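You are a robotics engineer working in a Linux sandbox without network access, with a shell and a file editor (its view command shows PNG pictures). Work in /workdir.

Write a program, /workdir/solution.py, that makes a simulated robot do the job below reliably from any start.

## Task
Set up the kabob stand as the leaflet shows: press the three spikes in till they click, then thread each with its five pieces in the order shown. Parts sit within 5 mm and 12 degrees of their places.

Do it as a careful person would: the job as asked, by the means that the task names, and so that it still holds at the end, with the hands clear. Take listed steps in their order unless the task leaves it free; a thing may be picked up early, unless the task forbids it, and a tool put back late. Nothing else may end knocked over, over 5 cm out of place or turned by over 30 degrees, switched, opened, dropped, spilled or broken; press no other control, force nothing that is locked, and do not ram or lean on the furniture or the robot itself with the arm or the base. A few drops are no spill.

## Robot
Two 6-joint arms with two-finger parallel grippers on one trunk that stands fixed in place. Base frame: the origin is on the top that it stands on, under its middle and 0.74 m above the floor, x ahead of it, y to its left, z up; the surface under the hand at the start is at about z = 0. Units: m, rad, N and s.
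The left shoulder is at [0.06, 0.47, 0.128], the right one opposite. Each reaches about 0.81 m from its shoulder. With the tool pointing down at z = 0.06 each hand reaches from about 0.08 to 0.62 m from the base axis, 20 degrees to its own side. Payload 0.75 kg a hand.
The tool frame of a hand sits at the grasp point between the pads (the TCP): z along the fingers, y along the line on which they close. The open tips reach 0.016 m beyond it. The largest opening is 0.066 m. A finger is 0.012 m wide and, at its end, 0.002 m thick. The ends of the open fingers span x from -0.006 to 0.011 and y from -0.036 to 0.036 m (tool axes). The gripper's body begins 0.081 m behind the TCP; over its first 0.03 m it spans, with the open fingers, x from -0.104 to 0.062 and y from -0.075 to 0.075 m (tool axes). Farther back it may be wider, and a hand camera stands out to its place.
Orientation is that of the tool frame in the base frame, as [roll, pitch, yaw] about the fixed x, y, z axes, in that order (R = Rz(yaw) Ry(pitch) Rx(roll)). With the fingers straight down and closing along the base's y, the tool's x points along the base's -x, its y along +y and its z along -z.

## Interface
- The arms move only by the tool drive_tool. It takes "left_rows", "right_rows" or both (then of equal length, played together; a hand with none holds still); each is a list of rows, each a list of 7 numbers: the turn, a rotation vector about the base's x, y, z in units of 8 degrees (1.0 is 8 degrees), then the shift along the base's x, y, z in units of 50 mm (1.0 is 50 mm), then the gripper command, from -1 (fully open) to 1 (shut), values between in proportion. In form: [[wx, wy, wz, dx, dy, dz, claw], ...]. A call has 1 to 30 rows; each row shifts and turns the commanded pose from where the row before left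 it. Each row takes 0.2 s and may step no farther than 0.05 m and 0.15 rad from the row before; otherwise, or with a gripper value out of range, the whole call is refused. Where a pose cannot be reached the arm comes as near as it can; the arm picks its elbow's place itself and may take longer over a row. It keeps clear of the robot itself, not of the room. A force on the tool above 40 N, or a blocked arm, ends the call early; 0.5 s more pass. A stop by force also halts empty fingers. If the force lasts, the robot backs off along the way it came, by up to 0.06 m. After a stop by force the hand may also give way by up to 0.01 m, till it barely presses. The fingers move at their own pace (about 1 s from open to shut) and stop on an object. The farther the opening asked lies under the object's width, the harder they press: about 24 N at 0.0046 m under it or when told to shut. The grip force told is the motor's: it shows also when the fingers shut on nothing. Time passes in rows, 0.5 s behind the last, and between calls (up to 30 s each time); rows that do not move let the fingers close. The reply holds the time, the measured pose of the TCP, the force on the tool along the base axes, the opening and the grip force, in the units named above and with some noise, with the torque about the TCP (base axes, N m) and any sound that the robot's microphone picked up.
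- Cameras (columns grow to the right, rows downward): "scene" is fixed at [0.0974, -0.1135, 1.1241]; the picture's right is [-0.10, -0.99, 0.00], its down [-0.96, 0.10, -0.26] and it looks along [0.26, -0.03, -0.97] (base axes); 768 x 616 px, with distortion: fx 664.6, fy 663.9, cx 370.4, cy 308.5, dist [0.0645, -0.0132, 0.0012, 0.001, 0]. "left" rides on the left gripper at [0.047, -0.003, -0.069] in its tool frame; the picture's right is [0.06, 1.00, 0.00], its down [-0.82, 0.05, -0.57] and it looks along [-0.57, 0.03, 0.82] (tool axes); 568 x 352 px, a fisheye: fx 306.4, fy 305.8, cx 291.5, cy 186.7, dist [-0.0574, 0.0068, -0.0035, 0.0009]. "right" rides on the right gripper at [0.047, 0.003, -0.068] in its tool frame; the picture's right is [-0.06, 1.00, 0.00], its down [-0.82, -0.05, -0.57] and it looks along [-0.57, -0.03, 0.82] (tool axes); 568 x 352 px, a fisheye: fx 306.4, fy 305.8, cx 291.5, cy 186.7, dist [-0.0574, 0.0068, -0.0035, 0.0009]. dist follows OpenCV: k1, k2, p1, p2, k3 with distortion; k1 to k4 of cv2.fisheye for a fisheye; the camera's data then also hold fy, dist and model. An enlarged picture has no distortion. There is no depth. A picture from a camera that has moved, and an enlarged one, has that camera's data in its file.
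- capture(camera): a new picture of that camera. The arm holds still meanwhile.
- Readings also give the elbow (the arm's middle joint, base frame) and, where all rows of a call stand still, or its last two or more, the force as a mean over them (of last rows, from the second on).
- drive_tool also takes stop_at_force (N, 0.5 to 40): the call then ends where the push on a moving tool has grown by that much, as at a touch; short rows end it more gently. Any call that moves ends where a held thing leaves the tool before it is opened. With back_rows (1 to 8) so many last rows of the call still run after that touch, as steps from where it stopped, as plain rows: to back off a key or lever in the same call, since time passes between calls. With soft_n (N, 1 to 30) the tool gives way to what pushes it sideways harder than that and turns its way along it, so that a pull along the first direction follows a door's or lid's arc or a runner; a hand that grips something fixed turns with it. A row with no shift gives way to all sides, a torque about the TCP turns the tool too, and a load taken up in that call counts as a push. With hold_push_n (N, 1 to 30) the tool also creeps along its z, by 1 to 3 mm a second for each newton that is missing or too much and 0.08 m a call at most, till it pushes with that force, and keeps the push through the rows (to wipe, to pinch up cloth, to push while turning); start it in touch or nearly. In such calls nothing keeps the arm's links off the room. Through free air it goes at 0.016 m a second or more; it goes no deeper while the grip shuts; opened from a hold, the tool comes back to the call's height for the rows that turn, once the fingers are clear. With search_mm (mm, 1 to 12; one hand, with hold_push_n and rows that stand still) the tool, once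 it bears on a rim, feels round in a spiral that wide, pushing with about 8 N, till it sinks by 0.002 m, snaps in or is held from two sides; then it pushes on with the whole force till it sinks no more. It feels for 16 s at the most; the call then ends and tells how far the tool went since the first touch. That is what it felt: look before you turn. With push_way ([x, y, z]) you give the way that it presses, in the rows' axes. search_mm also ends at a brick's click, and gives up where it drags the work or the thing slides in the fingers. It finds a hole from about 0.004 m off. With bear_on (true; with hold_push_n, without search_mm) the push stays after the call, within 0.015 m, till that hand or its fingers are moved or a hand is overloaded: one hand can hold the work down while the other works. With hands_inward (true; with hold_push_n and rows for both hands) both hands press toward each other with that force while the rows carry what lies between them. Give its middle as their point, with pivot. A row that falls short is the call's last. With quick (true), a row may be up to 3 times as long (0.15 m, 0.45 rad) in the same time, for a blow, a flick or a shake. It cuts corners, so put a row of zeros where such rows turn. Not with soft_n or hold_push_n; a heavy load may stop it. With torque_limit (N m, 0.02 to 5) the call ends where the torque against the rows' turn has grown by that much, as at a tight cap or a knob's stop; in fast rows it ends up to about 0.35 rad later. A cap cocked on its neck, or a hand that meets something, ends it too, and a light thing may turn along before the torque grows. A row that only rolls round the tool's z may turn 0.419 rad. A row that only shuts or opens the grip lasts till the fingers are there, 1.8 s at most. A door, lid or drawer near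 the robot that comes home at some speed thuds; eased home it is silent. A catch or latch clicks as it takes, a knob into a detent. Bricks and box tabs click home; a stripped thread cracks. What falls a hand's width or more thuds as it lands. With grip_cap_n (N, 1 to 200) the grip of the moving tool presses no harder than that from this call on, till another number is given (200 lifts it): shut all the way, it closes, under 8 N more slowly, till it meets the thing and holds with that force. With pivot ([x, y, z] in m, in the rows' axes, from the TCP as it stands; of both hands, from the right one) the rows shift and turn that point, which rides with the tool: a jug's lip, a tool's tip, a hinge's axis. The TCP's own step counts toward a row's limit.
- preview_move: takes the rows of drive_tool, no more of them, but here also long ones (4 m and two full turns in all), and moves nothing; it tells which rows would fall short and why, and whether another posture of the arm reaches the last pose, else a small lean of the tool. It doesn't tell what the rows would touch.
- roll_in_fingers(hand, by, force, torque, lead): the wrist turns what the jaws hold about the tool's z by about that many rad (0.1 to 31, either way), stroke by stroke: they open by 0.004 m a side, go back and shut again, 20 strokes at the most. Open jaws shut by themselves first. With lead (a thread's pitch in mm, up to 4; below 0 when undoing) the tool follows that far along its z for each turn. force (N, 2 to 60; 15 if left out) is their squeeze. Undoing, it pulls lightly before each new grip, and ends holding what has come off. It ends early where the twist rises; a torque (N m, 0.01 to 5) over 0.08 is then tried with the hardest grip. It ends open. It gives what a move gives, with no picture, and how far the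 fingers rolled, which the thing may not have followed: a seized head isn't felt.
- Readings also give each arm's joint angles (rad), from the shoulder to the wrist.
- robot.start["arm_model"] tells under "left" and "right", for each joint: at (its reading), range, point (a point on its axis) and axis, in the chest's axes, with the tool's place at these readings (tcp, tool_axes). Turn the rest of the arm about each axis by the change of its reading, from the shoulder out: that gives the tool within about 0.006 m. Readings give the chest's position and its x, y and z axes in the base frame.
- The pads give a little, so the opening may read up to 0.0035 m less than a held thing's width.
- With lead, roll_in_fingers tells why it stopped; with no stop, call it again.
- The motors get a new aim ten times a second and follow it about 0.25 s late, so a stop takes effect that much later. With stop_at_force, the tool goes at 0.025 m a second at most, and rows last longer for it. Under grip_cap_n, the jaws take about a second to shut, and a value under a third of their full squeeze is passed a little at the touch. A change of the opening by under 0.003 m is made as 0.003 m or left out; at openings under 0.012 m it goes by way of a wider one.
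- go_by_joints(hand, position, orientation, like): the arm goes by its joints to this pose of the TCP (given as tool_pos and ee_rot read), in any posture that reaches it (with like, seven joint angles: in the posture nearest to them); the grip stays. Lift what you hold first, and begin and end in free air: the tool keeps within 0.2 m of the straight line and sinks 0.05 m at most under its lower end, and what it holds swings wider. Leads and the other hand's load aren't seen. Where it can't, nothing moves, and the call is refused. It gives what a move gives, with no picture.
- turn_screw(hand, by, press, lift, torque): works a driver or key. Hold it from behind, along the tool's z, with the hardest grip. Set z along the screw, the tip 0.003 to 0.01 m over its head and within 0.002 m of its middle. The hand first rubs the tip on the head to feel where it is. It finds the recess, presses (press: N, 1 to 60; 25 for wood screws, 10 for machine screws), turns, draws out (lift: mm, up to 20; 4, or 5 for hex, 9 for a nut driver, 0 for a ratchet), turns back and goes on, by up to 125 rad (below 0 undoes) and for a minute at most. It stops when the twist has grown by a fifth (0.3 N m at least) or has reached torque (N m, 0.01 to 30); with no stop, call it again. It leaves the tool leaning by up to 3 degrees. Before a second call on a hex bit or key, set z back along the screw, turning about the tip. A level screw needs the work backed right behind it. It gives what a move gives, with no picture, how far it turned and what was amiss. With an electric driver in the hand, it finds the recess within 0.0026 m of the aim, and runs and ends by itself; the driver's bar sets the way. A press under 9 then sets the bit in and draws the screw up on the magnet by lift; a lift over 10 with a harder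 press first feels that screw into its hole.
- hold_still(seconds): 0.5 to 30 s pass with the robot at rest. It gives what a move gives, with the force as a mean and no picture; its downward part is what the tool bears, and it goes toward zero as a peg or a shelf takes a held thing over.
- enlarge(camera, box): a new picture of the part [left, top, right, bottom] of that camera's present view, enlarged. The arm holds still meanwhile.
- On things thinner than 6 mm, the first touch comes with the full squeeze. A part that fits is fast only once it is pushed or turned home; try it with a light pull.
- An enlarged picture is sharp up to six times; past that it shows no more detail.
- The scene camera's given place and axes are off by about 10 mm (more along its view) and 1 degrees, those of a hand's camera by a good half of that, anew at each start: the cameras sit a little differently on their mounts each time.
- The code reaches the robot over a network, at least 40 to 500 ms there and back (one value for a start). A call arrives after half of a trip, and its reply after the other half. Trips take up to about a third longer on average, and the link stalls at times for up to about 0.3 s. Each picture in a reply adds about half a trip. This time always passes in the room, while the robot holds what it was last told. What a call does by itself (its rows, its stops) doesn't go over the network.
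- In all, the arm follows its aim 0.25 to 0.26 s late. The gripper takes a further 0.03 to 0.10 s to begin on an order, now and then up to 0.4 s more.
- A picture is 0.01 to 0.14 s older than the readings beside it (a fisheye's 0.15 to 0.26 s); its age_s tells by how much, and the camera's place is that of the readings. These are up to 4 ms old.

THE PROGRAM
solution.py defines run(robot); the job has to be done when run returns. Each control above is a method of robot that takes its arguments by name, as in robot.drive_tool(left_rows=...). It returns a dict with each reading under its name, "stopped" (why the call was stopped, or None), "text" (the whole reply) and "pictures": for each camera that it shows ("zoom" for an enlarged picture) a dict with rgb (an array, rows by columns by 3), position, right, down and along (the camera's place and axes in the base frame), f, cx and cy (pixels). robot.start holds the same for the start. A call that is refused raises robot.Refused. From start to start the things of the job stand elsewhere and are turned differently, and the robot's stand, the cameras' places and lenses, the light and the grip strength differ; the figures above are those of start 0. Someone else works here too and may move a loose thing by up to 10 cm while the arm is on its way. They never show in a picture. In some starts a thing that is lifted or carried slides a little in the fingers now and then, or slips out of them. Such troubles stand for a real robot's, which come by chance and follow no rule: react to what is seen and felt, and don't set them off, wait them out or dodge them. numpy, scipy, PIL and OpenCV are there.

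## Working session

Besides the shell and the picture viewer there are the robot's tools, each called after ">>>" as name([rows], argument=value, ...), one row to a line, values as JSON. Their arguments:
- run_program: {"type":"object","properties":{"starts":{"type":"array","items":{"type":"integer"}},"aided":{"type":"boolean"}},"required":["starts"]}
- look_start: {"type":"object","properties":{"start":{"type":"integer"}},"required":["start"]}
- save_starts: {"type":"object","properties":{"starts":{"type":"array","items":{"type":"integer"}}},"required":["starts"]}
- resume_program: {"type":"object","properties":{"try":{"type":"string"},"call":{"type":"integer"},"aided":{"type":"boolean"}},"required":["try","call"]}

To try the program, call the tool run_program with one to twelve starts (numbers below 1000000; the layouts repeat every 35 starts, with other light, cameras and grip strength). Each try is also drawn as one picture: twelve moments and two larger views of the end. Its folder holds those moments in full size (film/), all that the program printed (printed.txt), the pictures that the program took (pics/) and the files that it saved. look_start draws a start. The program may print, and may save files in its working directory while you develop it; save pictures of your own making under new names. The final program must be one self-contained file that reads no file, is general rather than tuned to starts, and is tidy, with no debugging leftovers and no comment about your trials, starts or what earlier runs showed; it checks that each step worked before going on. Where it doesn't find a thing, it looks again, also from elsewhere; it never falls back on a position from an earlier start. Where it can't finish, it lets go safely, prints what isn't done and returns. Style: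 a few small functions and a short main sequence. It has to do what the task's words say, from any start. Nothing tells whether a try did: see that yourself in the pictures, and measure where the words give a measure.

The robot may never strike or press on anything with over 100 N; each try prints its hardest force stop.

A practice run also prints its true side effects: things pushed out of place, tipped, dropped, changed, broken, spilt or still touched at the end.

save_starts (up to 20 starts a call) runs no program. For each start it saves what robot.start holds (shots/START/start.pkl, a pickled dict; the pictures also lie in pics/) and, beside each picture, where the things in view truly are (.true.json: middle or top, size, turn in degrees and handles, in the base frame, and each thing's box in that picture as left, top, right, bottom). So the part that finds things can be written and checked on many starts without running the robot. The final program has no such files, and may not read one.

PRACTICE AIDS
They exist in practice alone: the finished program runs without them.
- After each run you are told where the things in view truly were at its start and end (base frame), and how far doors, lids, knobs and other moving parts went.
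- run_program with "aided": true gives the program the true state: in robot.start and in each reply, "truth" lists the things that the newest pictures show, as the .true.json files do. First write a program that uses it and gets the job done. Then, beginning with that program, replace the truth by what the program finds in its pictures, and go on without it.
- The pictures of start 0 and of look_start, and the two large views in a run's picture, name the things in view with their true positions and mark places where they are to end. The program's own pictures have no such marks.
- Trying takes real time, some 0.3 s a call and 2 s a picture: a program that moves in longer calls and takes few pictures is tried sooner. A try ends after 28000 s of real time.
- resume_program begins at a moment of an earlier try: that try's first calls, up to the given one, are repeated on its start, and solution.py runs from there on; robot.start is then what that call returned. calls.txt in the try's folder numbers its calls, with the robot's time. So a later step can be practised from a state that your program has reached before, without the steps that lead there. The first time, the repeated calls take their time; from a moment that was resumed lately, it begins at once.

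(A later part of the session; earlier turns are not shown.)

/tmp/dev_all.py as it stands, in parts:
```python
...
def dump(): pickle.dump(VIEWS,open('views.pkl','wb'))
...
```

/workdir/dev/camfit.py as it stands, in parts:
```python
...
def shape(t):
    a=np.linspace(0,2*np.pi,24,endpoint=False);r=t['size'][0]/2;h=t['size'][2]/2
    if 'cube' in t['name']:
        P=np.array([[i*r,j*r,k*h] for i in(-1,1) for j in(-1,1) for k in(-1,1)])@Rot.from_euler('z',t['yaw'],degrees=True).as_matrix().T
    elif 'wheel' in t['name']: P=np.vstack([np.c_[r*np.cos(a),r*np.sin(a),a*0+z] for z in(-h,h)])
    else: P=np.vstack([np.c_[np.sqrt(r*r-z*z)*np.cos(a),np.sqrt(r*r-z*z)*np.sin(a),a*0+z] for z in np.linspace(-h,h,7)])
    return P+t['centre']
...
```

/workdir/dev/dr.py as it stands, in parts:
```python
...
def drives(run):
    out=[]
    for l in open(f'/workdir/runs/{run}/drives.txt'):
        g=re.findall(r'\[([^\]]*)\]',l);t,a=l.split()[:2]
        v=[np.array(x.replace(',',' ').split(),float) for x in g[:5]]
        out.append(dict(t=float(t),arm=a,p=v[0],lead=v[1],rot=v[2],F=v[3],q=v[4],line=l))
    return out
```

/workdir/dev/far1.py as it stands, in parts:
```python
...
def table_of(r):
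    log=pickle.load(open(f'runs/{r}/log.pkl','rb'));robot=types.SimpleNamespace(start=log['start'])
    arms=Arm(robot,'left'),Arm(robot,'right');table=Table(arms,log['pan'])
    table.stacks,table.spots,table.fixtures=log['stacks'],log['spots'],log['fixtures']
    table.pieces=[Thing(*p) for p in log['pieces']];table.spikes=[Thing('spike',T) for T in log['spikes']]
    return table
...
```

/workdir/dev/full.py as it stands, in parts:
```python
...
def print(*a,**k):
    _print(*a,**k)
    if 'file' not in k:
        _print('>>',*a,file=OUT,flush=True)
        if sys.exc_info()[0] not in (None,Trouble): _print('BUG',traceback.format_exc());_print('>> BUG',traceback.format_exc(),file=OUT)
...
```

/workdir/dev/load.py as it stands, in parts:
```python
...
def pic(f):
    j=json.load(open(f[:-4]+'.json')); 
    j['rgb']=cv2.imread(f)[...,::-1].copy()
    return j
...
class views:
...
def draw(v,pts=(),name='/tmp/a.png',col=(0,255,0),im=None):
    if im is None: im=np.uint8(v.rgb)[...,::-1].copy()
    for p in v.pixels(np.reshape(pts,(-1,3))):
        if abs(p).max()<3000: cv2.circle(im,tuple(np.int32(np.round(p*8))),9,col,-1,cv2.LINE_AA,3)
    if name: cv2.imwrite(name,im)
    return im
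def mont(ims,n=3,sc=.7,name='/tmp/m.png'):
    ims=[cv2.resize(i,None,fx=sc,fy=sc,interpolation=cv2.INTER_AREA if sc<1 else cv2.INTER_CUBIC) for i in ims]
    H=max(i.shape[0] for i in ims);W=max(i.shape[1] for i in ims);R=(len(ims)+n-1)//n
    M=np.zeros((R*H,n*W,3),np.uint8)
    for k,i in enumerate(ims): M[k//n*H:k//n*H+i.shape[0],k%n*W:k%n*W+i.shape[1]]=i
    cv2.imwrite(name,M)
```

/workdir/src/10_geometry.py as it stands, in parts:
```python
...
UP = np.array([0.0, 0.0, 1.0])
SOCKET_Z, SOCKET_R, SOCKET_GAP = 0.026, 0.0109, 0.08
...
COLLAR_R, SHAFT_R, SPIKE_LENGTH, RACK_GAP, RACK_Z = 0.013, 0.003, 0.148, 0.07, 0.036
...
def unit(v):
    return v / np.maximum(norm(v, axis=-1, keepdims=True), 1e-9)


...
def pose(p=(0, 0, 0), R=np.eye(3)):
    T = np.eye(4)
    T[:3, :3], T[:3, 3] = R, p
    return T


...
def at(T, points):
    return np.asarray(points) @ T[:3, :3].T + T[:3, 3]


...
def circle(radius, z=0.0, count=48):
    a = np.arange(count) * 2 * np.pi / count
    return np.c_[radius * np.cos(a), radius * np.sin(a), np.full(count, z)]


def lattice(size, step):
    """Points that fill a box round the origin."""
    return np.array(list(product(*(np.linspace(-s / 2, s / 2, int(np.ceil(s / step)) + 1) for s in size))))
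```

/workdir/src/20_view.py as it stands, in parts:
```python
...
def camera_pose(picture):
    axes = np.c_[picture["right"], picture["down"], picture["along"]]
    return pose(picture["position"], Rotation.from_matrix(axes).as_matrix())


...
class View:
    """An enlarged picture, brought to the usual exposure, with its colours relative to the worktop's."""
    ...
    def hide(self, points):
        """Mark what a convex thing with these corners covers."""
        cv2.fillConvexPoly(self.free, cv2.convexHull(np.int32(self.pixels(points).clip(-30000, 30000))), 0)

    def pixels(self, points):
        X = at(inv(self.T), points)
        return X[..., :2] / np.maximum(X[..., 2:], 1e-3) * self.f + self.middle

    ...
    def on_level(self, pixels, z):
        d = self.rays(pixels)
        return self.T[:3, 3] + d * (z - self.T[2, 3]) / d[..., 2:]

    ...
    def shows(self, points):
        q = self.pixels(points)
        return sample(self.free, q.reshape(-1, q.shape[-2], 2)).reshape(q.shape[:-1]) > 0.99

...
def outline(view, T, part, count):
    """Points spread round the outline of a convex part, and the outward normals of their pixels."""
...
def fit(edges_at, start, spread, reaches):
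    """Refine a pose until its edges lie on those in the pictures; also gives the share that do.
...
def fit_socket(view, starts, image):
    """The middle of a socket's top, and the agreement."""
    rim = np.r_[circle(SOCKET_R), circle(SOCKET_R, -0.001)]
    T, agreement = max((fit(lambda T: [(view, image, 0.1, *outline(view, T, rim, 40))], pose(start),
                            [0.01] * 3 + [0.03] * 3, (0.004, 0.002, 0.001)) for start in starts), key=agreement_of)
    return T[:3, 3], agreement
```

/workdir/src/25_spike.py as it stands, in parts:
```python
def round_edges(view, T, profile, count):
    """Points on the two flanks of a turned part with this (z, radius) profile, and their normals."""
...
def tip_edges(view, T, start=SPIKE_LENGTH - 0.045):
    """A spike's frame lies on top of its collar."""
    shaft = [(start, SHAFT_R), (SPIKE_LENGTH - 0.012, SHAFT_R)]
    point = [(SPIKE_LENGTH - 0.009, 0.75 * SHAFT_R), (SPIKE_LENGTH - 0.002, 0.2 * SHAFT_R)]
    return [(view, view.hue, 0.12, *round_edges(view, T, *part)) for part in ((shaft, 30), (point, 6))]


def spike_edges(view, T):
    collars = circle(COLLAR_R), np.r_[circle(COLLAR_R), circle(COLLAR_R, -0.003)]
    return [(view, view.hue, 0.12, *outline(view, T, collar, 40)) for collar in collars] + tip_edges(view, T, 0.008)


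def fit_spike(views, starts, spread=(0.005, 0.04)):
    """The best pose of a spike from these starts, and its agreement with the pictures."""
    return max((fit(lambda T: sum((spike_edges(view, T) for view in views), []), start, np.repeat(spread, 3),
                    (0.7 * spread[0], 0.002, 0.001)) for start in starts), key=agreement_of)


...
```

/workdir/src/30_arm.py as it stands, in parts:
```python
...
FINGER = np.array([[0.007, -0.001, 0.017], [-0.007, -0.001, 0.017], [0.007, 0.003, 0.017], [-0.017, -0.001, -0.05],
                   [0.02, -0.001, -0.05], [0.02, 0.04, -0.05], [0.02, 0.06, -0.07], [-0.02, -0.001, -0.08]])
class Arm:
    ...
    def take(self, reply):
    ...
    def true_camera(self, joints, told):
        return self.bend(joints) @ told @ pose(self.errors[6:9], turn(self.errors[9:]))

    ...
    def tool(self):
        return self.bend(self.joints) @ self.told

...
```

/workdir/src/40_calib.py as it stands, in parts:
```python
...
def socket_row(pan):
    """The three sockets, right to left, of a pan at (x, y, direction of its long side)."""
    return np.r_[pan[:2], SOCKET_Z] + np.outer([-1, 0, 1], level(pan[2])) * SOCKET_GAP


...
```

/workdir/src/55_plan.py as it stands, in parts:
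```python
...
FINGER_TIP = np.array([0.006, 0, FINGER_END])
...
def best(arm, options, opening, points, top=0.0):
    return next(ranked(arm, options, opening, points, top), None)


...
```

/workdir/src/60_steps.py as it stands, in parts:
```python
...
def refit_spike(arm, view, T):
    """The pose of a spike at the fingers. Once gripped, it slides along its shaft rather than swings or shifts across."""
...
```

View /tmp/m.png

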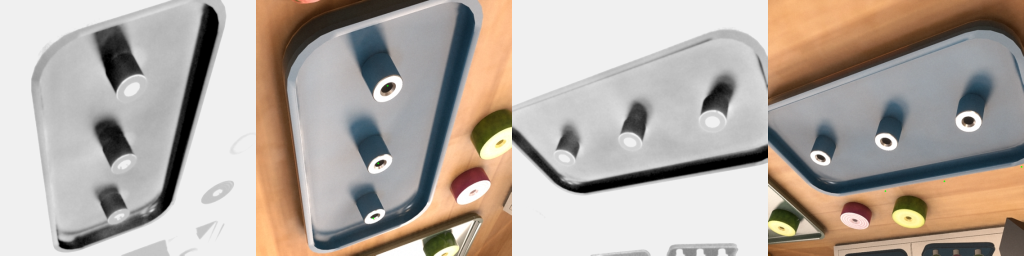

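```bash
cd /workdir && cat > /tmp/a.py <<'E'
import sys;sys.path.insert(0,'dev')
from far1 import *
fs=sorted(glob.glob('runs/041_start1237/pics/*zoom.png'),key=lambda f:int(f.split('/')[-1].split('_')[0]))
wood=views('040_start1237').D[60]['wood'];ims=[]
for f in fs:
    j=json.load(open(f[:-4]+'.json'));n=int(f.split('/')[-1].split('_')[0])
    if j['position'][2]<0.14 and -0.25<j['position'][1]<-0.03 and j['position'][0]<0.4 and 300<n<700:
        v=View(pic(f),wood);c=v.on_level(np.array(v.free.shape[::-1])/2,SOCKET_Z);starts=c+lattice((0.03,0.03,0),0.005);im=None
        for image,col in ((v.not_blue,(0,0,255)),(v.edgy,(0,255,0))):
            p,a=fit_socket(v,starts,image);print(n,j['position'],p.round(4),a);im=draw(v,p+circle(SOCKET_R),name=None,col=col,im=im)
        ims.append(im)
mont(ims,3,.6)
E
python3 /tmp/a.py
```

```text
322 [0.283, -0.096, 0.0535] [ 0.316 -0.152  0.03 ] 0.7624537348747253
322 [0.283, -0.096, 0.0535] [ 0.318 -0.156  0.029] 0.7853372693061829
398 [0.3088, -0.0873, 0.0545] [ 0.321 -0.141  0.034] 0.4972720742225647
398 [0.3088, -0.0873, 0.0545] [ 0.32  -0.148  0.032] 0.6674434542655945
438 [0.3115, -0.0908, 0.1063] [ 0.356 -0.562  0.026] 4.0016779223606136e-08
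438 [0.3115, -0.0908, 0.1063] [ 0.376 -0.562  0.024] 0.23730425536632538
440 [0.3115, -0.0908, 0.1055] [ 0.321 -0.239  0.023] 0.6745832562446594
440 [0.3115, -0.0908, 0.1055] [ 0.322 -0.241  0.023] 0.8215876817703247
458 [0.3183, -0.0973, 0.1328] [ 0.364 -0.659  0.026] 3.635238243759886e-08
458 [0.3183, -0.0973, 0.1328] [ 0.372 -0.679  0.026] 0.1969798505306244
467 [0.285, -0.1013, 0.1038] [ 0.519 -0.528  0.026] 3.639249968045988e-08
467 [0.285, -0.1013, 0.1038] [ 0.526 -0.541  0.025] 0.20445021986961365
469 [0.2849, -0.1016, 0.1031] [ 0.353 -0.257  0.031] 0.27513641119003296
469 [0.2849, -0.1016, 0.1031] [ 0.351 -0.25   0.024] 0.5945425033569336
581 [0.2646, -0.0417, 0.1196] [ 0.543 -0.315  0.026] 4.2081449436182083e-08
581 [0.2646, -0.0417, 0.1196] [ 0.551 -0.303  0.026] 0.2254679650068283
583 [0.2642, -0.0415, 0.1184] [ 0.392 -0.138  0.025] 0.30029457807540894
583 [0.2642, -0.0415, 0.1184] [ 0.381 -0.157  0.024] 0.5388967990875244
650 [0.2715, -0.0385, 0.1302] [ 0.477 -0.405  0.026] 0.0005259585450403392
650 [0.2715, -0.0385, 0.1302] [ 0.469 -0.398  0.024] 0.30937066674232483
```

View /tmp/m.png

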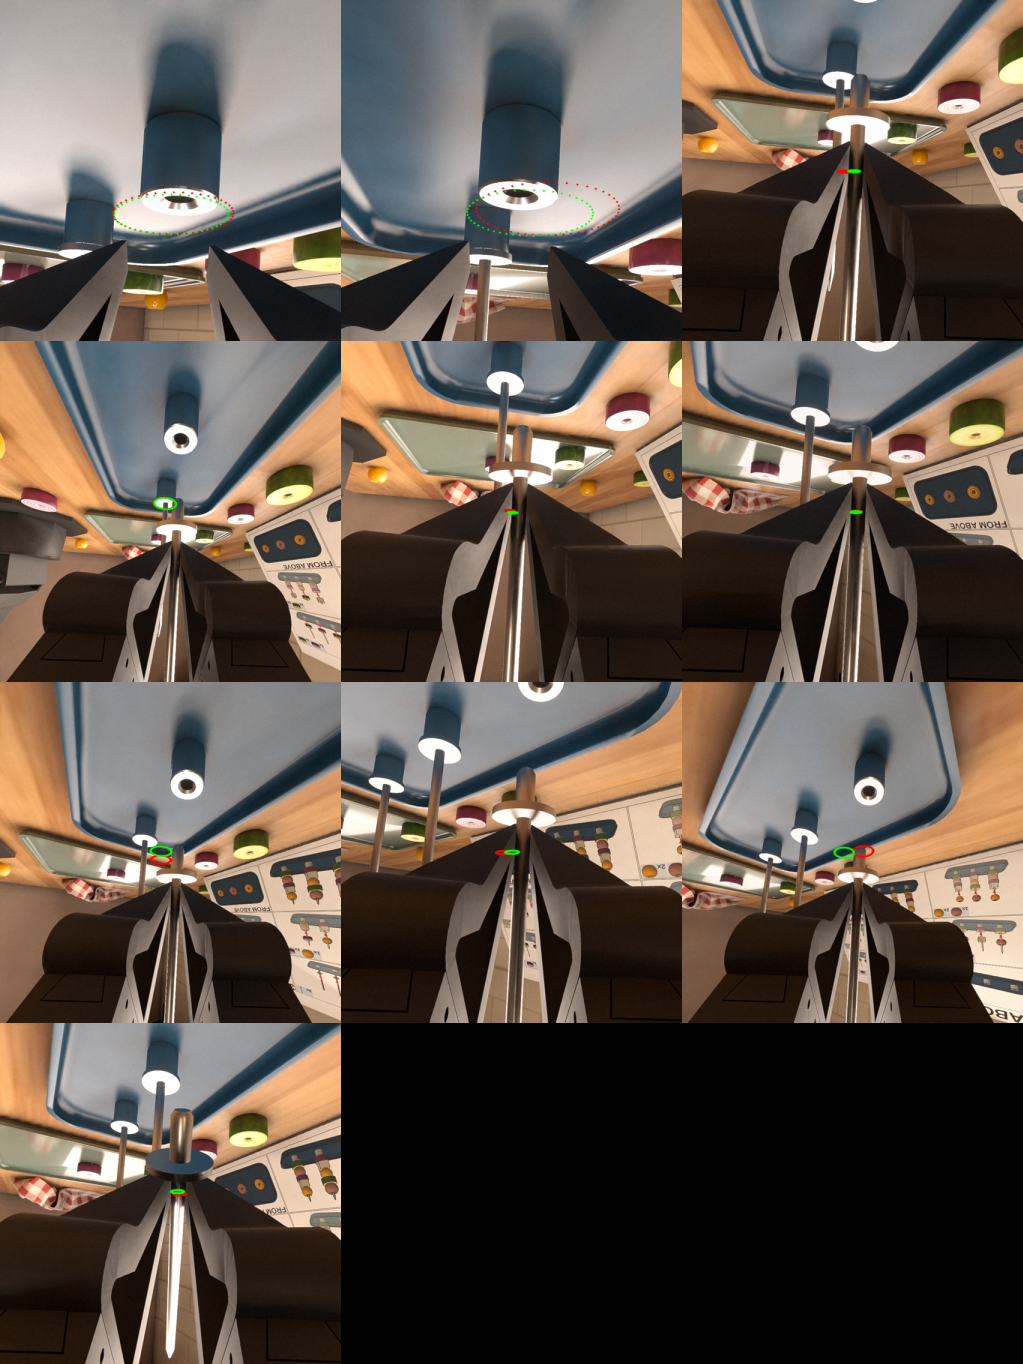

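```bash
cd /workdir && cat > dev/sock4.py <<'E'
import sys,glob,re;sys.path.insert(0,'dev')
from far1 import *
RIM=np.r_[circle(SOCKET_R), circle(SOCKET_R, -0.001)]
def variants(view):
    top=lambda im:(lambda T:[(view,im,0.1,*outline(view,T,RIM,40))])
    full=lambda T:[(view,view.edgy,0.1,*outline(view,T,RIM,40)),(view,view.edgy,0.1,*round_edges(view,T,[(-0.017,SOCKET_R),(-0.003,SOCKET_R)],10))]
    return top(view.not_blue),top(view.edgy),full
def run_fit(edges,starts): return max((fit(edges,pose(s),[0.01]*3+[0.03]*3,(0.004,0.002,0.001)) for s in starts),key=agreement_of)
if __name__=='__main__':
  out=[]
  for run in sys.argv[2:]:
    run=run.split('/')[-1]
    try: V=views(run);t=table_of(run)
    except Exception: continue
    for i,d in enumerate(V.D[:130]):
        if 0.02<d['width']<0.027 and d['tool'][2,3]<0.075 and not d['tag']:
            S=socket_row(t.pan);tip=at(d['tool'],FINGER_TIP);k=norm((S-tip)[:,:2],axis=1).argmin()
            if norm((S[k]-tip)[:2])>0.015: continue
            v=V[i];fw=unit(d['tool'][:3,2]*[1,1,0]);row=[]
            for e in variants(v):
                T,a=run_fit(e,S[k]+lattice((0.02,0.02,0),0.005));dd=T[:3,3]-S[k];row+=[dd@fw*1000,dd@np.cross(UP,fw)*1000,dd[2]*1000,a]
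            out.append((run,i,row))
  pickle.dump(out,open(sys.argv[1],'wb'))
E
(OMP_NUM_THREADS=1 python3 dev/sock4.py /tmp/r1.pkl runs/041* runs/039* & OMP_NUM_THREADS=1 python3 dev/sock4.py /tmp/r2.pkl runs/040* runs/038*; wait); python3 - <<'E'
import pickle,numpy as np
np.set_printoptions(suppress=True,precision=2,linewidth=200)
R=pickle.load(open('/tmp/r1.pkl','rb'))+pickle.load(open('/tmp/r2.pkl','rb'));A=np.array([r[2] for r in R]);print(len(R))
print('agree pct',[np.percentile(A[:,k],[0,5,25,50]) for k in (3,7,11)]);print('mean',A.mean(0));print('sd',A.std(0))
for r,a in zip(R,A):
    if max(abs(a[0]-a[8]),abs(a[4]-a[8]))>1.5 or a[3]<0.85: print(r[0][4:],r[1],a)
E
```

```text
87
agree pct [array([0.18, 0.84, 1.  , 1.  ]), array([0.32, 0.92, 0.98, 1.  ]), array([0.26, 0.85, 0.92, 0.97])]
mean [ 0.89 -0.05  0.95  0.97  3.19  0.21  0.03  0.97  1.19  0.23  1.07  0.94]
sd [2.54 1.29 1.08 0.13 2.39 2.21 1.08 0.09 2.39 2.33 0.99 0.11]
start1229 66 [ 0.19  0.89  1.88  1.    1.75  0.99  1.11  1.   -0.57  0.91  2.25  1.  ]
start1229 71 [ 1.89 -0.16  0.11  1.    2.96 -0.26 -0.37  0.95  0.37 -0.09  0.78  0.97]
start1238 66 [ 3.01 -0.75  2.44  0.99  8.68 -0.6   0.97  0.97  2.38 -0.81  2.59  0.84]
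start1238 77 [ 3.14 -1.21  2.52  1.    7.85 -0.85 -0.18  0.93  5.71 -0.93  0.93  1.  ]
start1239 66 [ 0.79 -3.22  1.16  1.    3.01 -3.34  0.42  1.   -1.28 -2.98  1.87  0.9 ]
start1240 72 [ 0.63  0.23  0.7   1.    6.1   0.12 -2.11  0.98  0.41  0.15  0.77  0.88]
start1242 72 [-0.53 -0.7   0.96  1.    3.46 -0.67 -0.09  0.98 -1.91 -0.64  1.36  0.98]
start1244 66 [-1.29 -0.75  1.82  1.    7.3  -0.61 -1.48  0.95 -1.87 -0.76  1.98  0.85]
start1244 72 [ 0.13 -0.02  0.71  1.    3.89  0.02 -1.45  0.95  0.32  0.02  0.57  1.  ]
start1247 91 [ 0.47  2.43  0.97  0.9   4.94  2.78 -0.55  1.    1.67  2.57  0.93  1.  ]
start1247 103 [ 0.73  2.71  0.64  0.93  5.5   3.21 -1.15  1.    3.36  2.96 -0.09  1.  ]
start1247 108 [-2.09  2.34  2.82  0.82  5.12  3.09 -1.23  0.9  -0.72  2.5   2.82  0.82]
start1153 65 [ 2.48 -2.45  1.28  1.    3.58 -2.36  0.64  1.    1.64 -2.36  1.74  0.87]
start1153 75 [ 0.9  -0.18  2.03  1.    2.87 -0.15  0.86  1.    1.22 -0.24  1.83  1.  ]
start1160 65 [3.12 0.11 1.47 1.   5.07 0.04 0.41 0.95 2.57 0.09 1.71 0.97]
start1160 71 [ 3.89  0.2   1.11  1.    5.62  0.15 -0.05  0.98  3.74  0.19  1.19  0.98]
start1173 71 [ 1.77 -0.5   0.19  1.    1.88 -0.51  0.12  1.   -0.35 -0.43  1.4   1.  ]
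start1173 75 [ 0.43 -0.97  1.2   0.99  1.78 -1.09  0.44  0.98 -0.26 -0.97  1.62  1.  ]
start1183 65 [ 1.86 -0.27  1.33  1.    0.82 -0.23  1.85  1.   -0.69 -0.28  2.69  0.92]
start1183 75 [ 0.35  0.46  1.85  1.    1.56  0.46  1.14  1.   -0.08  0.37  2.08  0.99]
start1186 65 [ 1.69 -2.59  2.84  1.    3.41 -2.56  1.98  0.93  1.52 -2.55  2.9   0.95]
start1186 74 [ 2.96 -2.71  1.68  1.    4.81 -2.73  0.63  0.98  2.38 -2.74  2.04  0.98]
start1186 79 [ 3.99 -2.07  0.59  1.    4.35 -2.04  0.41  1.    2.63 -2.03  1.42  0.88]
start1226 65 [ 3.83 -2.11  0.03  1.    7.99 -1.91 -1.6   0.93  6.   -1.59 -0.63  0.97]
start1226 70 [ 3.81 -1.49 -0.7   1.    3.19 -1.31 -0.37  1.    1.84 -1.54  0.47  0.97]
start1227 67 [ 0.14 -0.04  0.09  1.    4.82  0.12 -1.84  1.    1.77  0.25 -0.57  1.  ]
start1227 76 [ 0.68  0.19 -0.19  1.    5.93  0.2  -2.77  0.93  1.91  0.49 -0.79  0.92]
start1227 80 [ 0.3  -0.02 -0.14  1.    6.05  0.08 -2.82  0.95 -0.29 -0.09  0.18  0.95]
start1228 66 [-0.84 -0.6   1.36  0.99  0.46 -0.6   0.74  1.   -1.68 -0.58  1.82  0.97]
start1228 70 [ 0.77  0.49  0.18  1.    0.62  0.44  0.24  0.98 -1.52  0.37  1.25  1.  ]
start1228 75 [-0.36  0.98  0.41  1.    0.96  1.04 -0.37  1.   -0.76  0.93  0.65  1.  ]
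start1229 66 [ 0.26  1.17  2.04  1.    1.77  1.26  1.28  1.   -0.68  1.23  2.5   1.  ]
start1229 70 [ 0.61 -0.42  1.11  1.    3.95 -0.8  -0.36  1.    0.19 -0.48  1.27  0.97]
start1231 75 [-0.04  0.63  0.4   0.94  2.83  0.46 -1.46  0.92 -0.22  0.51  0.51  0.94]
start1232 70 [ 2.4   0.16  0.75  0.97  2.47 -0.01  0.72  1.    0.56  0.3   1.98  0.93]
start1232 75 [1.4  1.17 1.39 1.   2.84 1.01 0.41 1.   0.09 1.34 2.3  0.94]
start1234 65 [ 2.31  0.5   1.23  1.    6.86  0.49 -0.08  1.    4.01  0.94  0.7   0.95]
start1234 71 [ 2.07 -0.75  0.74  1.    6.69 -0.75 -1.31  0.93  0.88 -0.75  1.35  0.9 ]
start1234 75 [ 4.25 -0.79 -0.15  1.    4.7  -0.72 -0.36  1.    2.61 -0.72  0.72  0.9 ]
start1235 66 [1.62 1.57 2.03 1.   3.41 1.5  1.33 1.   1.59 1.4  2.02 0.97]
start1235 70 [ 1.35  1.98 -0.49  1.    2.78  1.98 -1.3   1.    0.51  1.93  0.02  1.  ]
start1235 80 [ 1.12  1.71 -0.48  1.    1.68  1.72 -0.81  1.   -0.28  1.63  0.36  1.  ]
start1236 65 [ 0.34 -1.2   1.53  0.96  3.26 -1.03  0.46  1.    6.42 -2.08 -0.8   0.85]
start1236 70 [ 3.57  0.25  0.02  1.    5.39  0.08 -0.89  1.    1.15  0.46  1.34  0.92]
start1236 75 [ 2.71 -0.14  1.79  0.92  7.68 -0.16 -0.93  1.    7.59 -0.22 -0.88  1.  ]
start1237 101 [-8.5   2.39 -1.04  0.18  6.8  11.55  1.92  0.32 11.64  8.1   3.63  0.26]
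start1237 119 [-11.49  -0.29  -0.79   0.2    7.11  12.18  -0.1    0.52  -1.59  16.51   0.23   0.38]
start1146 49 [-2.12 -0.79  2.33  0.89  2.12 -0.62 -0.22  1.    1.69 -0.78 -0.    1.  ]
start1146 54 [-2.73 -0.86  1.31  0.76  2.92 -0.78 -0.99  0.95 -1.45 -0.8   0.96  1.  ]
start1148 54 [-3.67  1.82  5.45  0.7   2.13  1.64  0.8   0.92  0.38  1.72  1.95  0.96]
start1155 49 [ 0.25  0.06  0.55  1.    1.25  0.06  0.09  1.   -0.34  0.13  0.83  0.98]
start1155 54 [ 4.14  0.91 -0.89  1.    5.67  0.85 -1.75  1.    2.84  0.97 -0.14  0.94]
```

```bash
cd /workdir && cat > dev/sock5.py <<'E'
import sys,glob,re;sys.path.insert(0,'dev')
from far1 import *
R=pickle.load(open('/tmp/r1.pkl','rb'))+pickle.load(open('/tmp/r2.pkl','rb'));out=[]
for run in sorted({r[0] for r in R}):
    V=views(run);t=table_of(run);D=V.D
    clicks=[np.array([float(x) for x in re.findall(r'\[([^\]]*)\]',l)[1].split()]) for l in open(f'runs/{run}/log.txt') if 'pressed True' in l]
    for _,i,row in [r for r in R if r[0]==run]:
        d=D[i];js=[j for j in range(i+1,min(i+5,len(D))) if D[j]['tag'] and D[j]['tag'][0]=='spike' and norm((D[j]['tool']-d['tool'])[:2,3])<0.02]
        cs=[c for c in clicks if norm((c-d['tool'][:3,3])[:2])<0.015]
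        if not js or not cs: continue
        j=js[0];e=D[j];arm=types.SimpleNamespace(tool=e['tool'],opening=0)
        T,a=refit_spike(arm,V[j],e['tool']@e['tag'][1]);foot=at(T,-0.015*UP)
        S=socket_row(t.pan);k=norm((S-foot)[:,:2],axis=1).argmin();fw=unit(d['tool'][:3,2]*[1,1,0])
        dd=cs[0]+foot-e['tool'][:3,3]-S[k];out.append([dd@fw*1000,dd@np.cross(UP,fw)*1000,*row])
A=np.array(out);pickle.dump(A,open('/tmp/A.pkl','wb'));print(len(A),'true rel model',A[:,:2].mean(0),A[:,:2].std(0))
for n,k in (('blue',2),('edgy',6),('full',10)):
    e=A[:,:2]-A[:,k:k+2];print(n,e.mean(0),e.std(0),np.percentile(e[:,0],[0,5,95,100]))
    X=np.c_[np.ones(len(A)),A[:,k],A[:,k+2]];c=np.linalg.lstsq(X,A[:,0],rcond=None)[0];print('  reg',c,(A[:,0]-X@c).std())
E
python3 dev/sock5.py; grep -h "searched" runs/039*/log.txt runs/04*/log.txt | cut -c1-60 | tr -s ' ' | head -30
```

```text
84 true rel model [0.962 0.106] [1.639 1.443]
blue [-0.196  0.188] [1.47  1.127] [-4.64  -2.448  2.102  4.838]
  reg [-0.179  0.663  0.383] 1.1567023428216743
edgy [-2.159  0.174] [1.72  1.143] [-7.445 -4.91   0.149  1.755]
  reg [-0.733  0.543  0.281] 1.172373422139031
full [-0.146  0.166] [1.349 1.139] [-4.845 -2.472  1.798  2.263]
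  reg [0.067 0.636 0.184] 1.0298381835137087
 searched [-0.4 0.6 1.8] stopped in row 5 (left hand): it
 searched [ 1.1 -0.6 7.5] stopped in row 5 (left hand): it
 searched [1.7 2.1 1.4] None
 searched [-0.5 1.3 -0.9] stopped in row 5 (left hand): it
 searched [-0.2 0.1 7.9] stopped in row 5 (left hand): it
 searched [ 0.4 -13.7 7.3] stopped in row 5 (right hand)
 searched [-2.5 5.8 9. ] stopped in row 5 (right hand): i
 searched [-1.2 1.4 -0.6] None
 searched [1.4 1.9 1.4] None
 searched [ 0.6 -1.1 -0.9] stopped in row 5 (left hand): it
 searched [ 3.4 1.1 -1.1] None
 searched [-0.3 3.1 4. ] stopped in row 5 (left hand): it
 searched [-0.9 0.8 -0.3] None
 searched [ 3.1 2.5 10.2] stopped in row 5 (left hand): it
 searched [0. 3.9 1.3] None
 searched [ 3.6 -5. 15.7] None
 searched [0.3 4.7 5.6] stopped in row 5 (left hand): it sa
 searched [ 4.2 -5.9 16.2] None
 searched [ 2.6 1. 17.6] None
 searched [-9.5 -0.3 5.2] stopped in row 5 (left hand): it
 searched [-0.5 1.4 -0.8] stopped in row 5 (left hand): it
 searched [ 0.3 -0. 7.2] stopped in row 5 (left hand): it
 searched [0.4 1.3 2. ] stopped in row 5 (left hand): it sa
 searched [ 8. -2.2 16. ] None
 searched [0.9 1.9 0.7] None
 searched [-3. 0.7 0.7] None
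```

```bash
cd /workdir && cat > dev/frompics.py <<'E'
import sys,glob,re;sys.path.insert(0,'dev')
from far1 import *
def pic_view(run,n,like,side='left'):
    "a View with its true pose, for a run that left no views.pkl"
    t=table_of(like);arm=t.arms[side=='right'];P=pic(f'runs/{run}/pics/{n:03d}_zoom.png')
    h=[l for l in open(f'runs/{run}/log.txt') if l.startswith(side)][0];g=[np.array([float(x) for x in s.split()]) for s in re.findall(r'\[([^\]]*)\]',h)]
    arm.errors=np.r_[np.radians(g[0]),g[1]/1000,np.radians(g[2])]
    told=camera_pose(P)@inv(arm.mount);best=None
    for l in open(f'runs/{run}/drives.txt'):
        if l.split()[1]!=side[0]: continue
        g=re.findall(r'\[([^\]]*)\]',l);d=norm(np.array([float(x) for x in g[0].split()])/1000-told[:3,3])
        if best is None or d<best[0]: best=(d,[float(x) for x in g[4].split(',')],float(l.split(']')[4].split()[0]))
    arm.take({'text':'',side+'_width':best[2],side+'_wrist_force':[0,0,0],side+'_tool_pos':told[:3,3],side+'_ee_rot':Rotation.from_matrix(told[:3,:3]).as_euler('xyz'),side+'_joint angles':best[1]})
    v=View(P,views(like).D[60 if side=='right' else 55]['wood']);v.T=arm.true_camera(arm.joints,v.told);v.tool=arm.tool
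    for s in (1,-1): v.hide(at(arm.tool,(FINGER+[0,best[2]/2,0])*[1,s,1]))
    return v
if __name__=='__main__':
    from sock4 import *
    S=socket_row(np.array([0.3349,-0.1783,1.579]));ims=[]
    import os
    ns=[322,398]+[n for n in range(520,560) if os.path.exists(f'runs/041_start1237/pics/{n}_zoom.png') and json.load(open(f'runs/041_start1237/pics/{n}_zoom.json'))['position'][2]<0.07][:1]
    for n,k in zip(ns,(1,1,2)):
        v=pic_view('041_start1237',n,'040_start1237');im=None
        for e,col in zip(variants(v),((0,0,255),(255,0,0),(0,255,0))):
            T,a=run_fit(e,S[k]+lattice((0.02,0.02,0),0.005));print(n,((T[:3,3]-S[k])*1000).round(1),round(a,2));im=draw(v,at(T,circle(SOCKET_R)),name=None,col=col,im=im)
        ims.append(im[100:420,100:500])
    mont(ims,3,.85)
E
python3 dev/frompics.py; cat > dev/sp3.py <<'E'
import sys,glob,re;sys.path.insert(0,'dev')
from far1 import *
out=[]
for run in sys.argv[2:]:
    run=run.split('/')[-1]
    try: V=views(run)
    except Exception: continue
    for i,d in enumerate(V.D[:130]):
        if d['tag'] and d['tag'][0]=='spike':
            T=d['tool']@d['tag'][1];v=V[i]
            F=[fit_spike([v],[T@pose(s*UP)],(0.002,0.03)) for s in np.arange(-0.05,0.03,0.005)]
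            out.append((run,i,[(at(inv(T),f[0][:3,3])[2]*1000,f[1]) for f in F]))
pickle.dump(out,open(sys.argv[1],'wb'))
E
(OMP_NUM_THREADS=1 python3 dev/sp3.py /tmp/r3.pkl runs/041* runs/039* & OMP_NUM_THREADS=1 python3 dev/sp3.py /tmp/r4.pkl runs/040*; wait); python3 - <<'E'
import pickle,numpy as np
np.set_printoptions(suppress=True,precision=2,linewidth=200)
R=pickle.load(open('/tmp/r3.pkl','rb'))+pickle.load(open('/tmp/r4.pkl','rb'));M=[]
for run,i,F in R:
    F=np.array(F);b=F[F[:,1].argmax()];o=F[abs(F[:,0]-b[0])>4];o=o[o[:,1].argmax()];M.append([b[1],b[1]-o[1]])
    if abs(b[0])>3 or b[1]<.55 or b[1]-o[1]<.08: print(run[4:],i,b,o)
print(len(M),np.percentile(M,[0,5,50],axis=0))
E
```

```text
start1238 69 [-14.11   0.44] [-5.44  0.39]
start1239 73 [-25.39   0.91] [-29.6    0.48]
start1240 82 [3.57 0.72] [-19.33   0.39]
start1186 69 [4.54 0.46] [-9.27  0.4 ]
start1186 71 [-11.05   0.44] [-0.2   0.41]
start1227 69 [0.15 0.52] [-14.42   0.26]
start1228 68 [0.11 0.54] [-29.84   0.35]
start1228 69 [0.19 0.54] [-29.1    0.37]
start1228 78 [-15.54   0.49] [0.68 0.39]
start1235 68 [-0.79  0.52] [-10.75   0.4 ]
start1235 69 [-5.83  0.49] [-19.85   0.42]
start1237 70 [-30.1    0.32] [-25.36   0.32]
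start1237 71 [-30.39   0.42] [-45.97   0.36]
start1237 72 [-3.89  0.39] [-15.07   0.35]
start1237 73 [-4.42  0.41] [-14.88   0.39]
start1237 74 [-4.32  0.38] [-15.17   0.36]
start1237 75 [-4.47  0.42] [-15.01   0.37]
start1237 76 [-15.11   0.4 ] [-4.27  0.36]
start1237 77 [-26.12   0.45] [-14.75   0.43]
start1237 78 [-4.34  0.42] [-38.51   0.39]
157 [[0.32 0.  ]
 [0.43 0.04]
 [0.72 0.36]]Traceback (most recent call last):
  File "/workdir/dev/frompics.py", line 23, in <module>
    v=pic_view('041_start1237',n,'040_start1237');im=None
  File "/workdir/dev/frompics.py", line 13, in pic_view
    arm.take({'text':'',side+'_width':best[2],side+'_wrist_force':[0,0,0],side+'_tool_pos':told[:3,3],side+'_ee_rot':Rotation.from_matrix(told[:3,:3]).as_euler('xyz'),side+'_joint angles':best[1]})
    ~~~~~~~~^^^^^^^^^^^^^^^^^^^^^^^^^^^^^^^^^^^^^^^^^^^^^^^^^^^^^^^^^^^^^^^^^^^^^^^^^^^^^^^^^^^^^^^^^^^^^^^^^^^^^^^^^^^^^^^^^^^^^^^^^^^^^^^^^^^^^^^^^^^^^^^^^^^^^^^^^^^^^^^^^^^^^^^^^^^^^^^^^^^^^^^^^
  File "/workdir/solution.py", line 1683, in _take2
    print(round(reply['t'],1),self.name[0],(self.told[:3,3]*1000).round(1),'lead','[0] [0]',self.force,self.width,reply[self.name+'_grip_force'],reply[self.name+'_joint angles'],reply['stopped'] or '',*[l for l in reply['text'].split('\n') if not re.match('left_|right_|t:|chest|left joints|right joints|stopped',l)],file=LOG,flush=True)
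                ~~~~~^^^^^
KeyError: 't'
```

View /tmp/m.png

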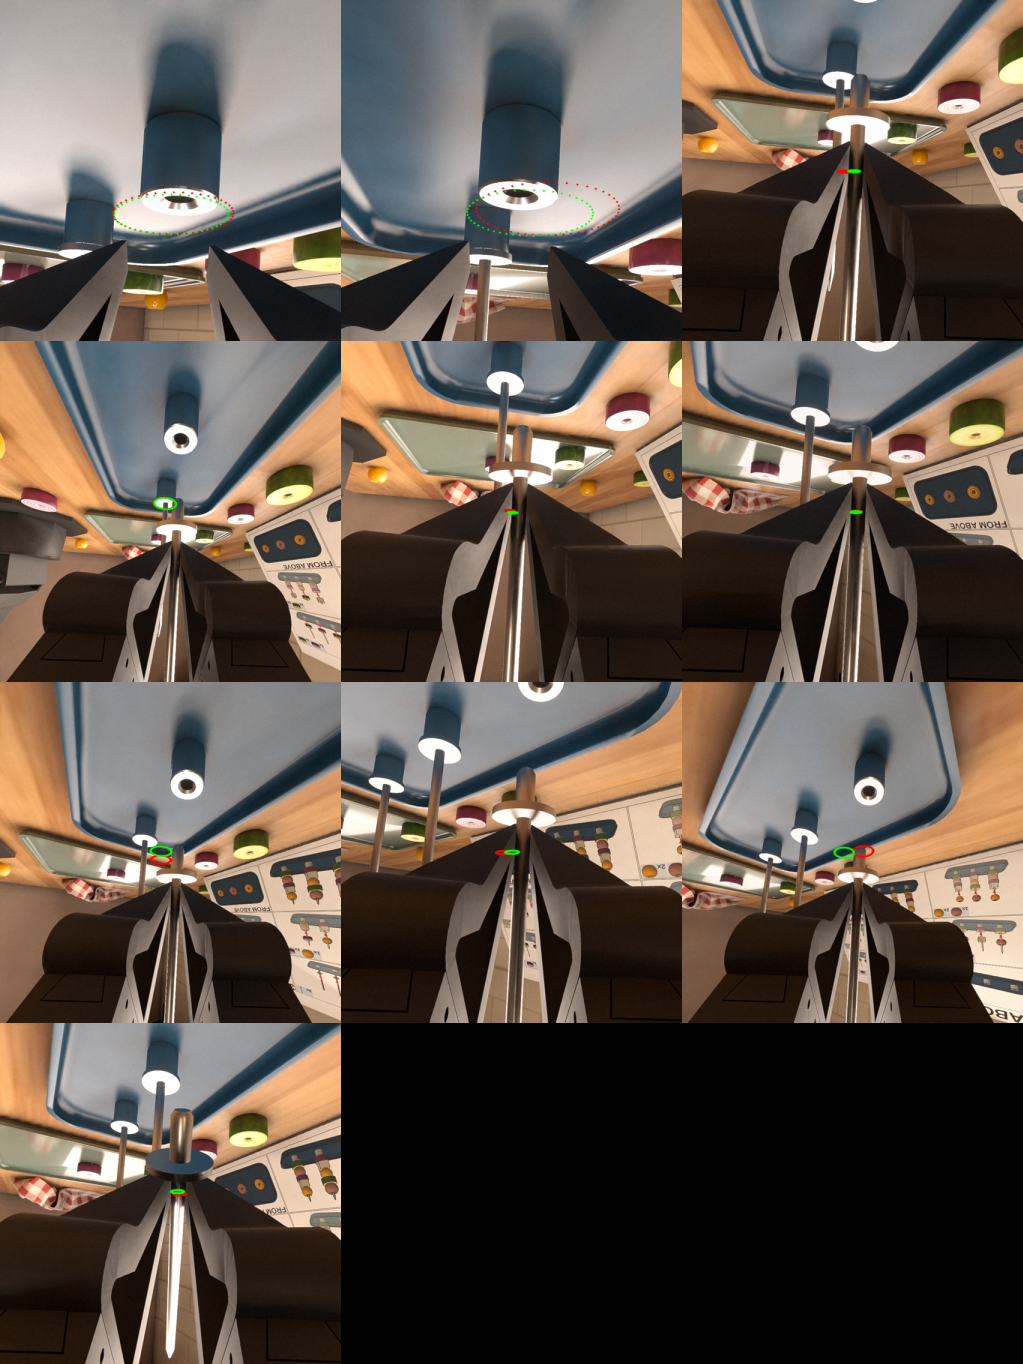

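```bash
cd /workdir && sed -i "s/arm.take({'text':'',/arm.take({'t':0,'stopped':None,side+'_grip_force':0,'text':'',/" dev/frompics.py && python3 dev/frompics.py && cp /tmp/m.png /tmp/m1.png; cat > /tmp/a.py <<'E'
import sys;sys.path.insert(0,'dev')
from far1 import *
ims=[]
for run,i in (('041_start1238',69),('039_start1186',69),('039_start1186',71),('040_start1228',78),('040_start1235',69),('041_start1240',82),('041_start1239',73),('040_start1227',69)):
    V=views(run);v=V[i];T=v.tool@v.extra['tag'][1]
    pts=np.concatenate([at(T,e[3]) for e in spike_edges(v,T)]+[at(T,round_edges(v,T,[(-0.023,0.004),(-0.004,0.004)],8)[0])])
    im=draw(v,pts[v.shows(pts)],name=None);im=draw(v,pts[~v.shows(pts)],name=None,im=im,col=(0,0,255));c=v.pixels(T[:3,3]).astype(int)
    im=np.pad(im,((200,200),(200,200),(0,0)));ims.append(im[c[1]+200-130:c[1]+200+170,c[0]+200-110:c[0]+200+110])
mont(ims,4,1.15)
E
python3 /tmp/a.py
```

```text
322 [ 2.1 -1.7  3. ] 0.49
322 [ 3.9 -3.8  2.3] 0.69
322 [ 1.6 -0.9  4. ] 0.8
398 [-0.6 -2.6  3.3] 0.71
398 [ 0.4 -4.5  2.5] 0.87
398 [-0.5 -1.   3.9] 0.88
```

View /tmp/m1.png

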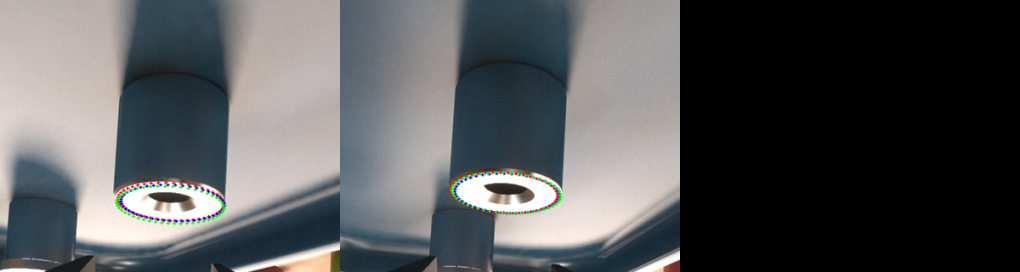

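View /tmp/m.png

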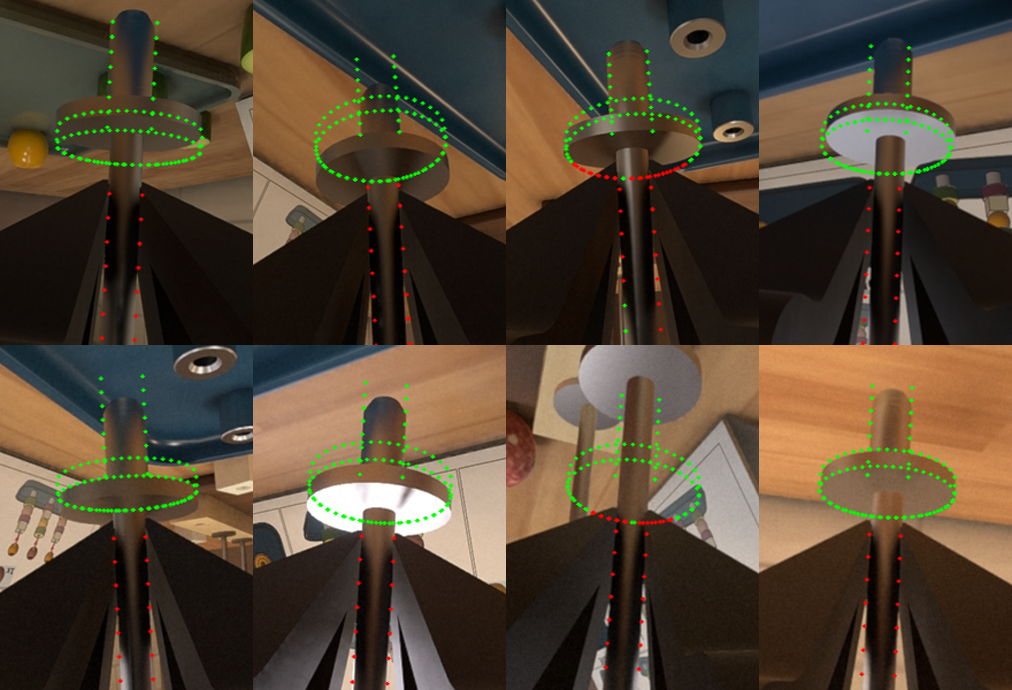

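```bash
cd /workdir && cat > dev/sp4.py <<'E'
import sys,glob,re;sys.path.insert(0,'dev')
from far1 import *
def model(c,foot,img='hue'):
    def edges(view,T):
        im=getattr(view,img)
        collars = circle(COLLAR_R), np.r_[circle(COLLAR_R), circle(COLLAR_R, -0.003)]
        e=[(view, im, c, *outline(view, T, collar, 40)) for collar in collars] + tip_edges(view, T, 0.008)
        if foot:
            p,n=outline(view,T,np.r_[circle(0.004,-0.003),circle(0.004,-0.0225)],40);k=p[:,2]<-0.009
            e.append((view,im,c,p[k],n[k]))
        return e
    return edges
MODELS=[model(.12,0),model(.06,0),model(.12,1),model(.06,1),model(.03,1)]
if __name__=='__main__':
  out=[]
  for run in sys.argv[2:]:
    run=run.split('/')[-1]
    try: V=views(run)
    except Exception: continue
    for i,d in enumerate(V.D[:130]):
        if d['tag'] and d['tag'][0]=='spike' and 'start1237' not in run:
            T=d['tool']@d['tag'][1];v=V[i];row=[]
            for m in MODELS:
                F=[fit(lambda T:m(v,T),T@pose(s*UP),np.repeat((0.002,0.03),3),(0.0014,0.002,0.001)) for s in np.arange(-0.04,0.012,0.003)]
                row.append([(*at(inv(T),f[0][:3,3])*1000,f[1]) for f in F])
            out.append((run,i,row))
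  pickle.dump(out,open(sys.argv[1],'wb'))
E
(OMP_NUM_THREADS=1 python3 dev/sp4.py /tmp/r3.pkl runs/041* runs/039* & OMP_NUM_THREADS=1 python3 dev/sp4.py /tmp/r4.pkl runs/040*; wait); python3 - <<'E'
import pickle,numpy as np
np.set_printoptions(suppress=True,precision=2,linewidth=200)
R=pickle.load(open('/tmp/r3.pkl','rb'))+pickle.load(open('/tmp/r4.pkl','rb'))
for m in range(5):
    M=[];s=''
    for run,i,F in R:
        F=np.array(F[m]);b=F[F[:,3].argmax()];o=F[abs(F[:,2]-b[2])>4];o=o[o[:,3].argmax()];M.append([b[3],b[3]-o[3]])
        if abs(b[2])>5 or b[3]-o[3]<.1: s+=f' {run[9:]}/{i} {b[2]:.0f}:{b[3]:.2f} {o[2]:.0f}:{o[3]:.2f};'
    print(m,np.percentile(M,[0,5,25,50],axis=0).T.tolist().__repr__()[:0],np.percentile(M,[0,5,25,50],axis=0).T.ravel(),s)
E
```

```text
0  [0.48 0.56 0.68 0.73 0.01 0.13 0.28 0.35]  1239/73 -25:0.91 -30:0.49; 1186/69 7:0.56 -7:0.44; 1186/71 2:0.48 -12:0.44; 1186/72 -1:0.55 -10:0.47; 1235/68 2:0.58 -4:0.51; 1235/69 -7:0.54 3:0.53;
1  [0.48 0.58 0.7  0.76 0.01 0.14 0.25 0.32]  1239/73 -25:0.94 -30:0.52; 1186/69 7:0.56 -7:0.45; 1186/71 2:0.48 -12:0.44; 1186/72 -1:0.55 -31:0.49; 1228/68 0:0.54 -30:0.45; 1235/68 2:0.59 -4:0.51; 1235/69 -7:0.54 3:0.53;
2  [0.59 0.64 0.72 0.78 0.18 0.22 0.36 0.42]  1239/73 -25:0.82 -30:0.47; 1186/69 7:0.63 3:0.45;
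3  [0.6  0.66 0.75 0.81 0.16 0.21 0.34 0.39]  1239/73 -25:0.87 -30:0.52; 1186/69 7:0.63 3:0.45;
4  [0.6  0.66 0.75 0.81 0.16 0.21 0.33 0.37]  1239/73 -25:0.87 -30:0.53; 1186/69 7:0.63 3:0.45;
```

```bash
cd /workdir && python3 - <<'E'
s=open('dev/sock4.py').read()
s=s.replace("    return top(view.not_blue),top(view.edgy),full","""    fl=lambda T,n:[(view,view.edgy,0.1,*round_edges(view,T,[(-0.017,SOCKET_R),(-0.003,SOCKET_R)],n))]
    return (lambda T:top(view.not_blue)(T)+fl(T,10)),(lambda T:top(view.not_blue)(T)+top(view.edgy)(T)+fl(T,20)),(lambda T:top(view.not_blue)(T)+fl(T,20))""")
open('dev/sock4.py','w').write(s)
E
(OMP_NUM_THREADS=1 python3 dev/sock4.py /tmp/r1.pkl runs/041* runs/039* & OMP_NUM_THREADS=1 python3 dev/sock4.py /tmp/r2.pkl runs/040* runs/038*; wait); python3 dev/sock5.py; python3 dev/frompics.py; python3 -c "
import pickle,numpy as np;A=pickle.load(open('/tmp/A.pkl','rb'));print([np.percentile(A[:,k],[0,5,50]).round(2) for k in (5,9,13)])"
```

```text
84 true rel model [0.962 0.106] [1.639 1.443]
blue [0.824 0.197] [1.161 1.108] [-3.65  -0.963  2.476  3.428]
  reg [0.625 0.738 0.154] 1.0379032322453703
edgy [0.764 0.195] [1.158 1.111] [-4.35  -1.194  2.494  2.99 ]
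  reg [0.599 0.74  0.144] 1.040355324776141
full [1.083 0.212] [1.173 1.11 ] [-3.918 -0.883  2.707  3.671]
  reg [0.747 0.749 0.181] 1.061768496198094
322 [-0.7  2.3  5.1] 0.66
322 [-0.5  1.9  4.8] 0.73
322 [-0.7  2.3  5.1] 0.75
398 [-1.2  2.3  5.3] 0.8
398 [-1.1  1.9  5.1] 0.82
398 [-1.2  2.4  5.4] 0.85
[array([0.74, 0.88, 0.98]), array([0.81, 0.86, 0.95]), array([0.79, 0.82, 0.98])]
```

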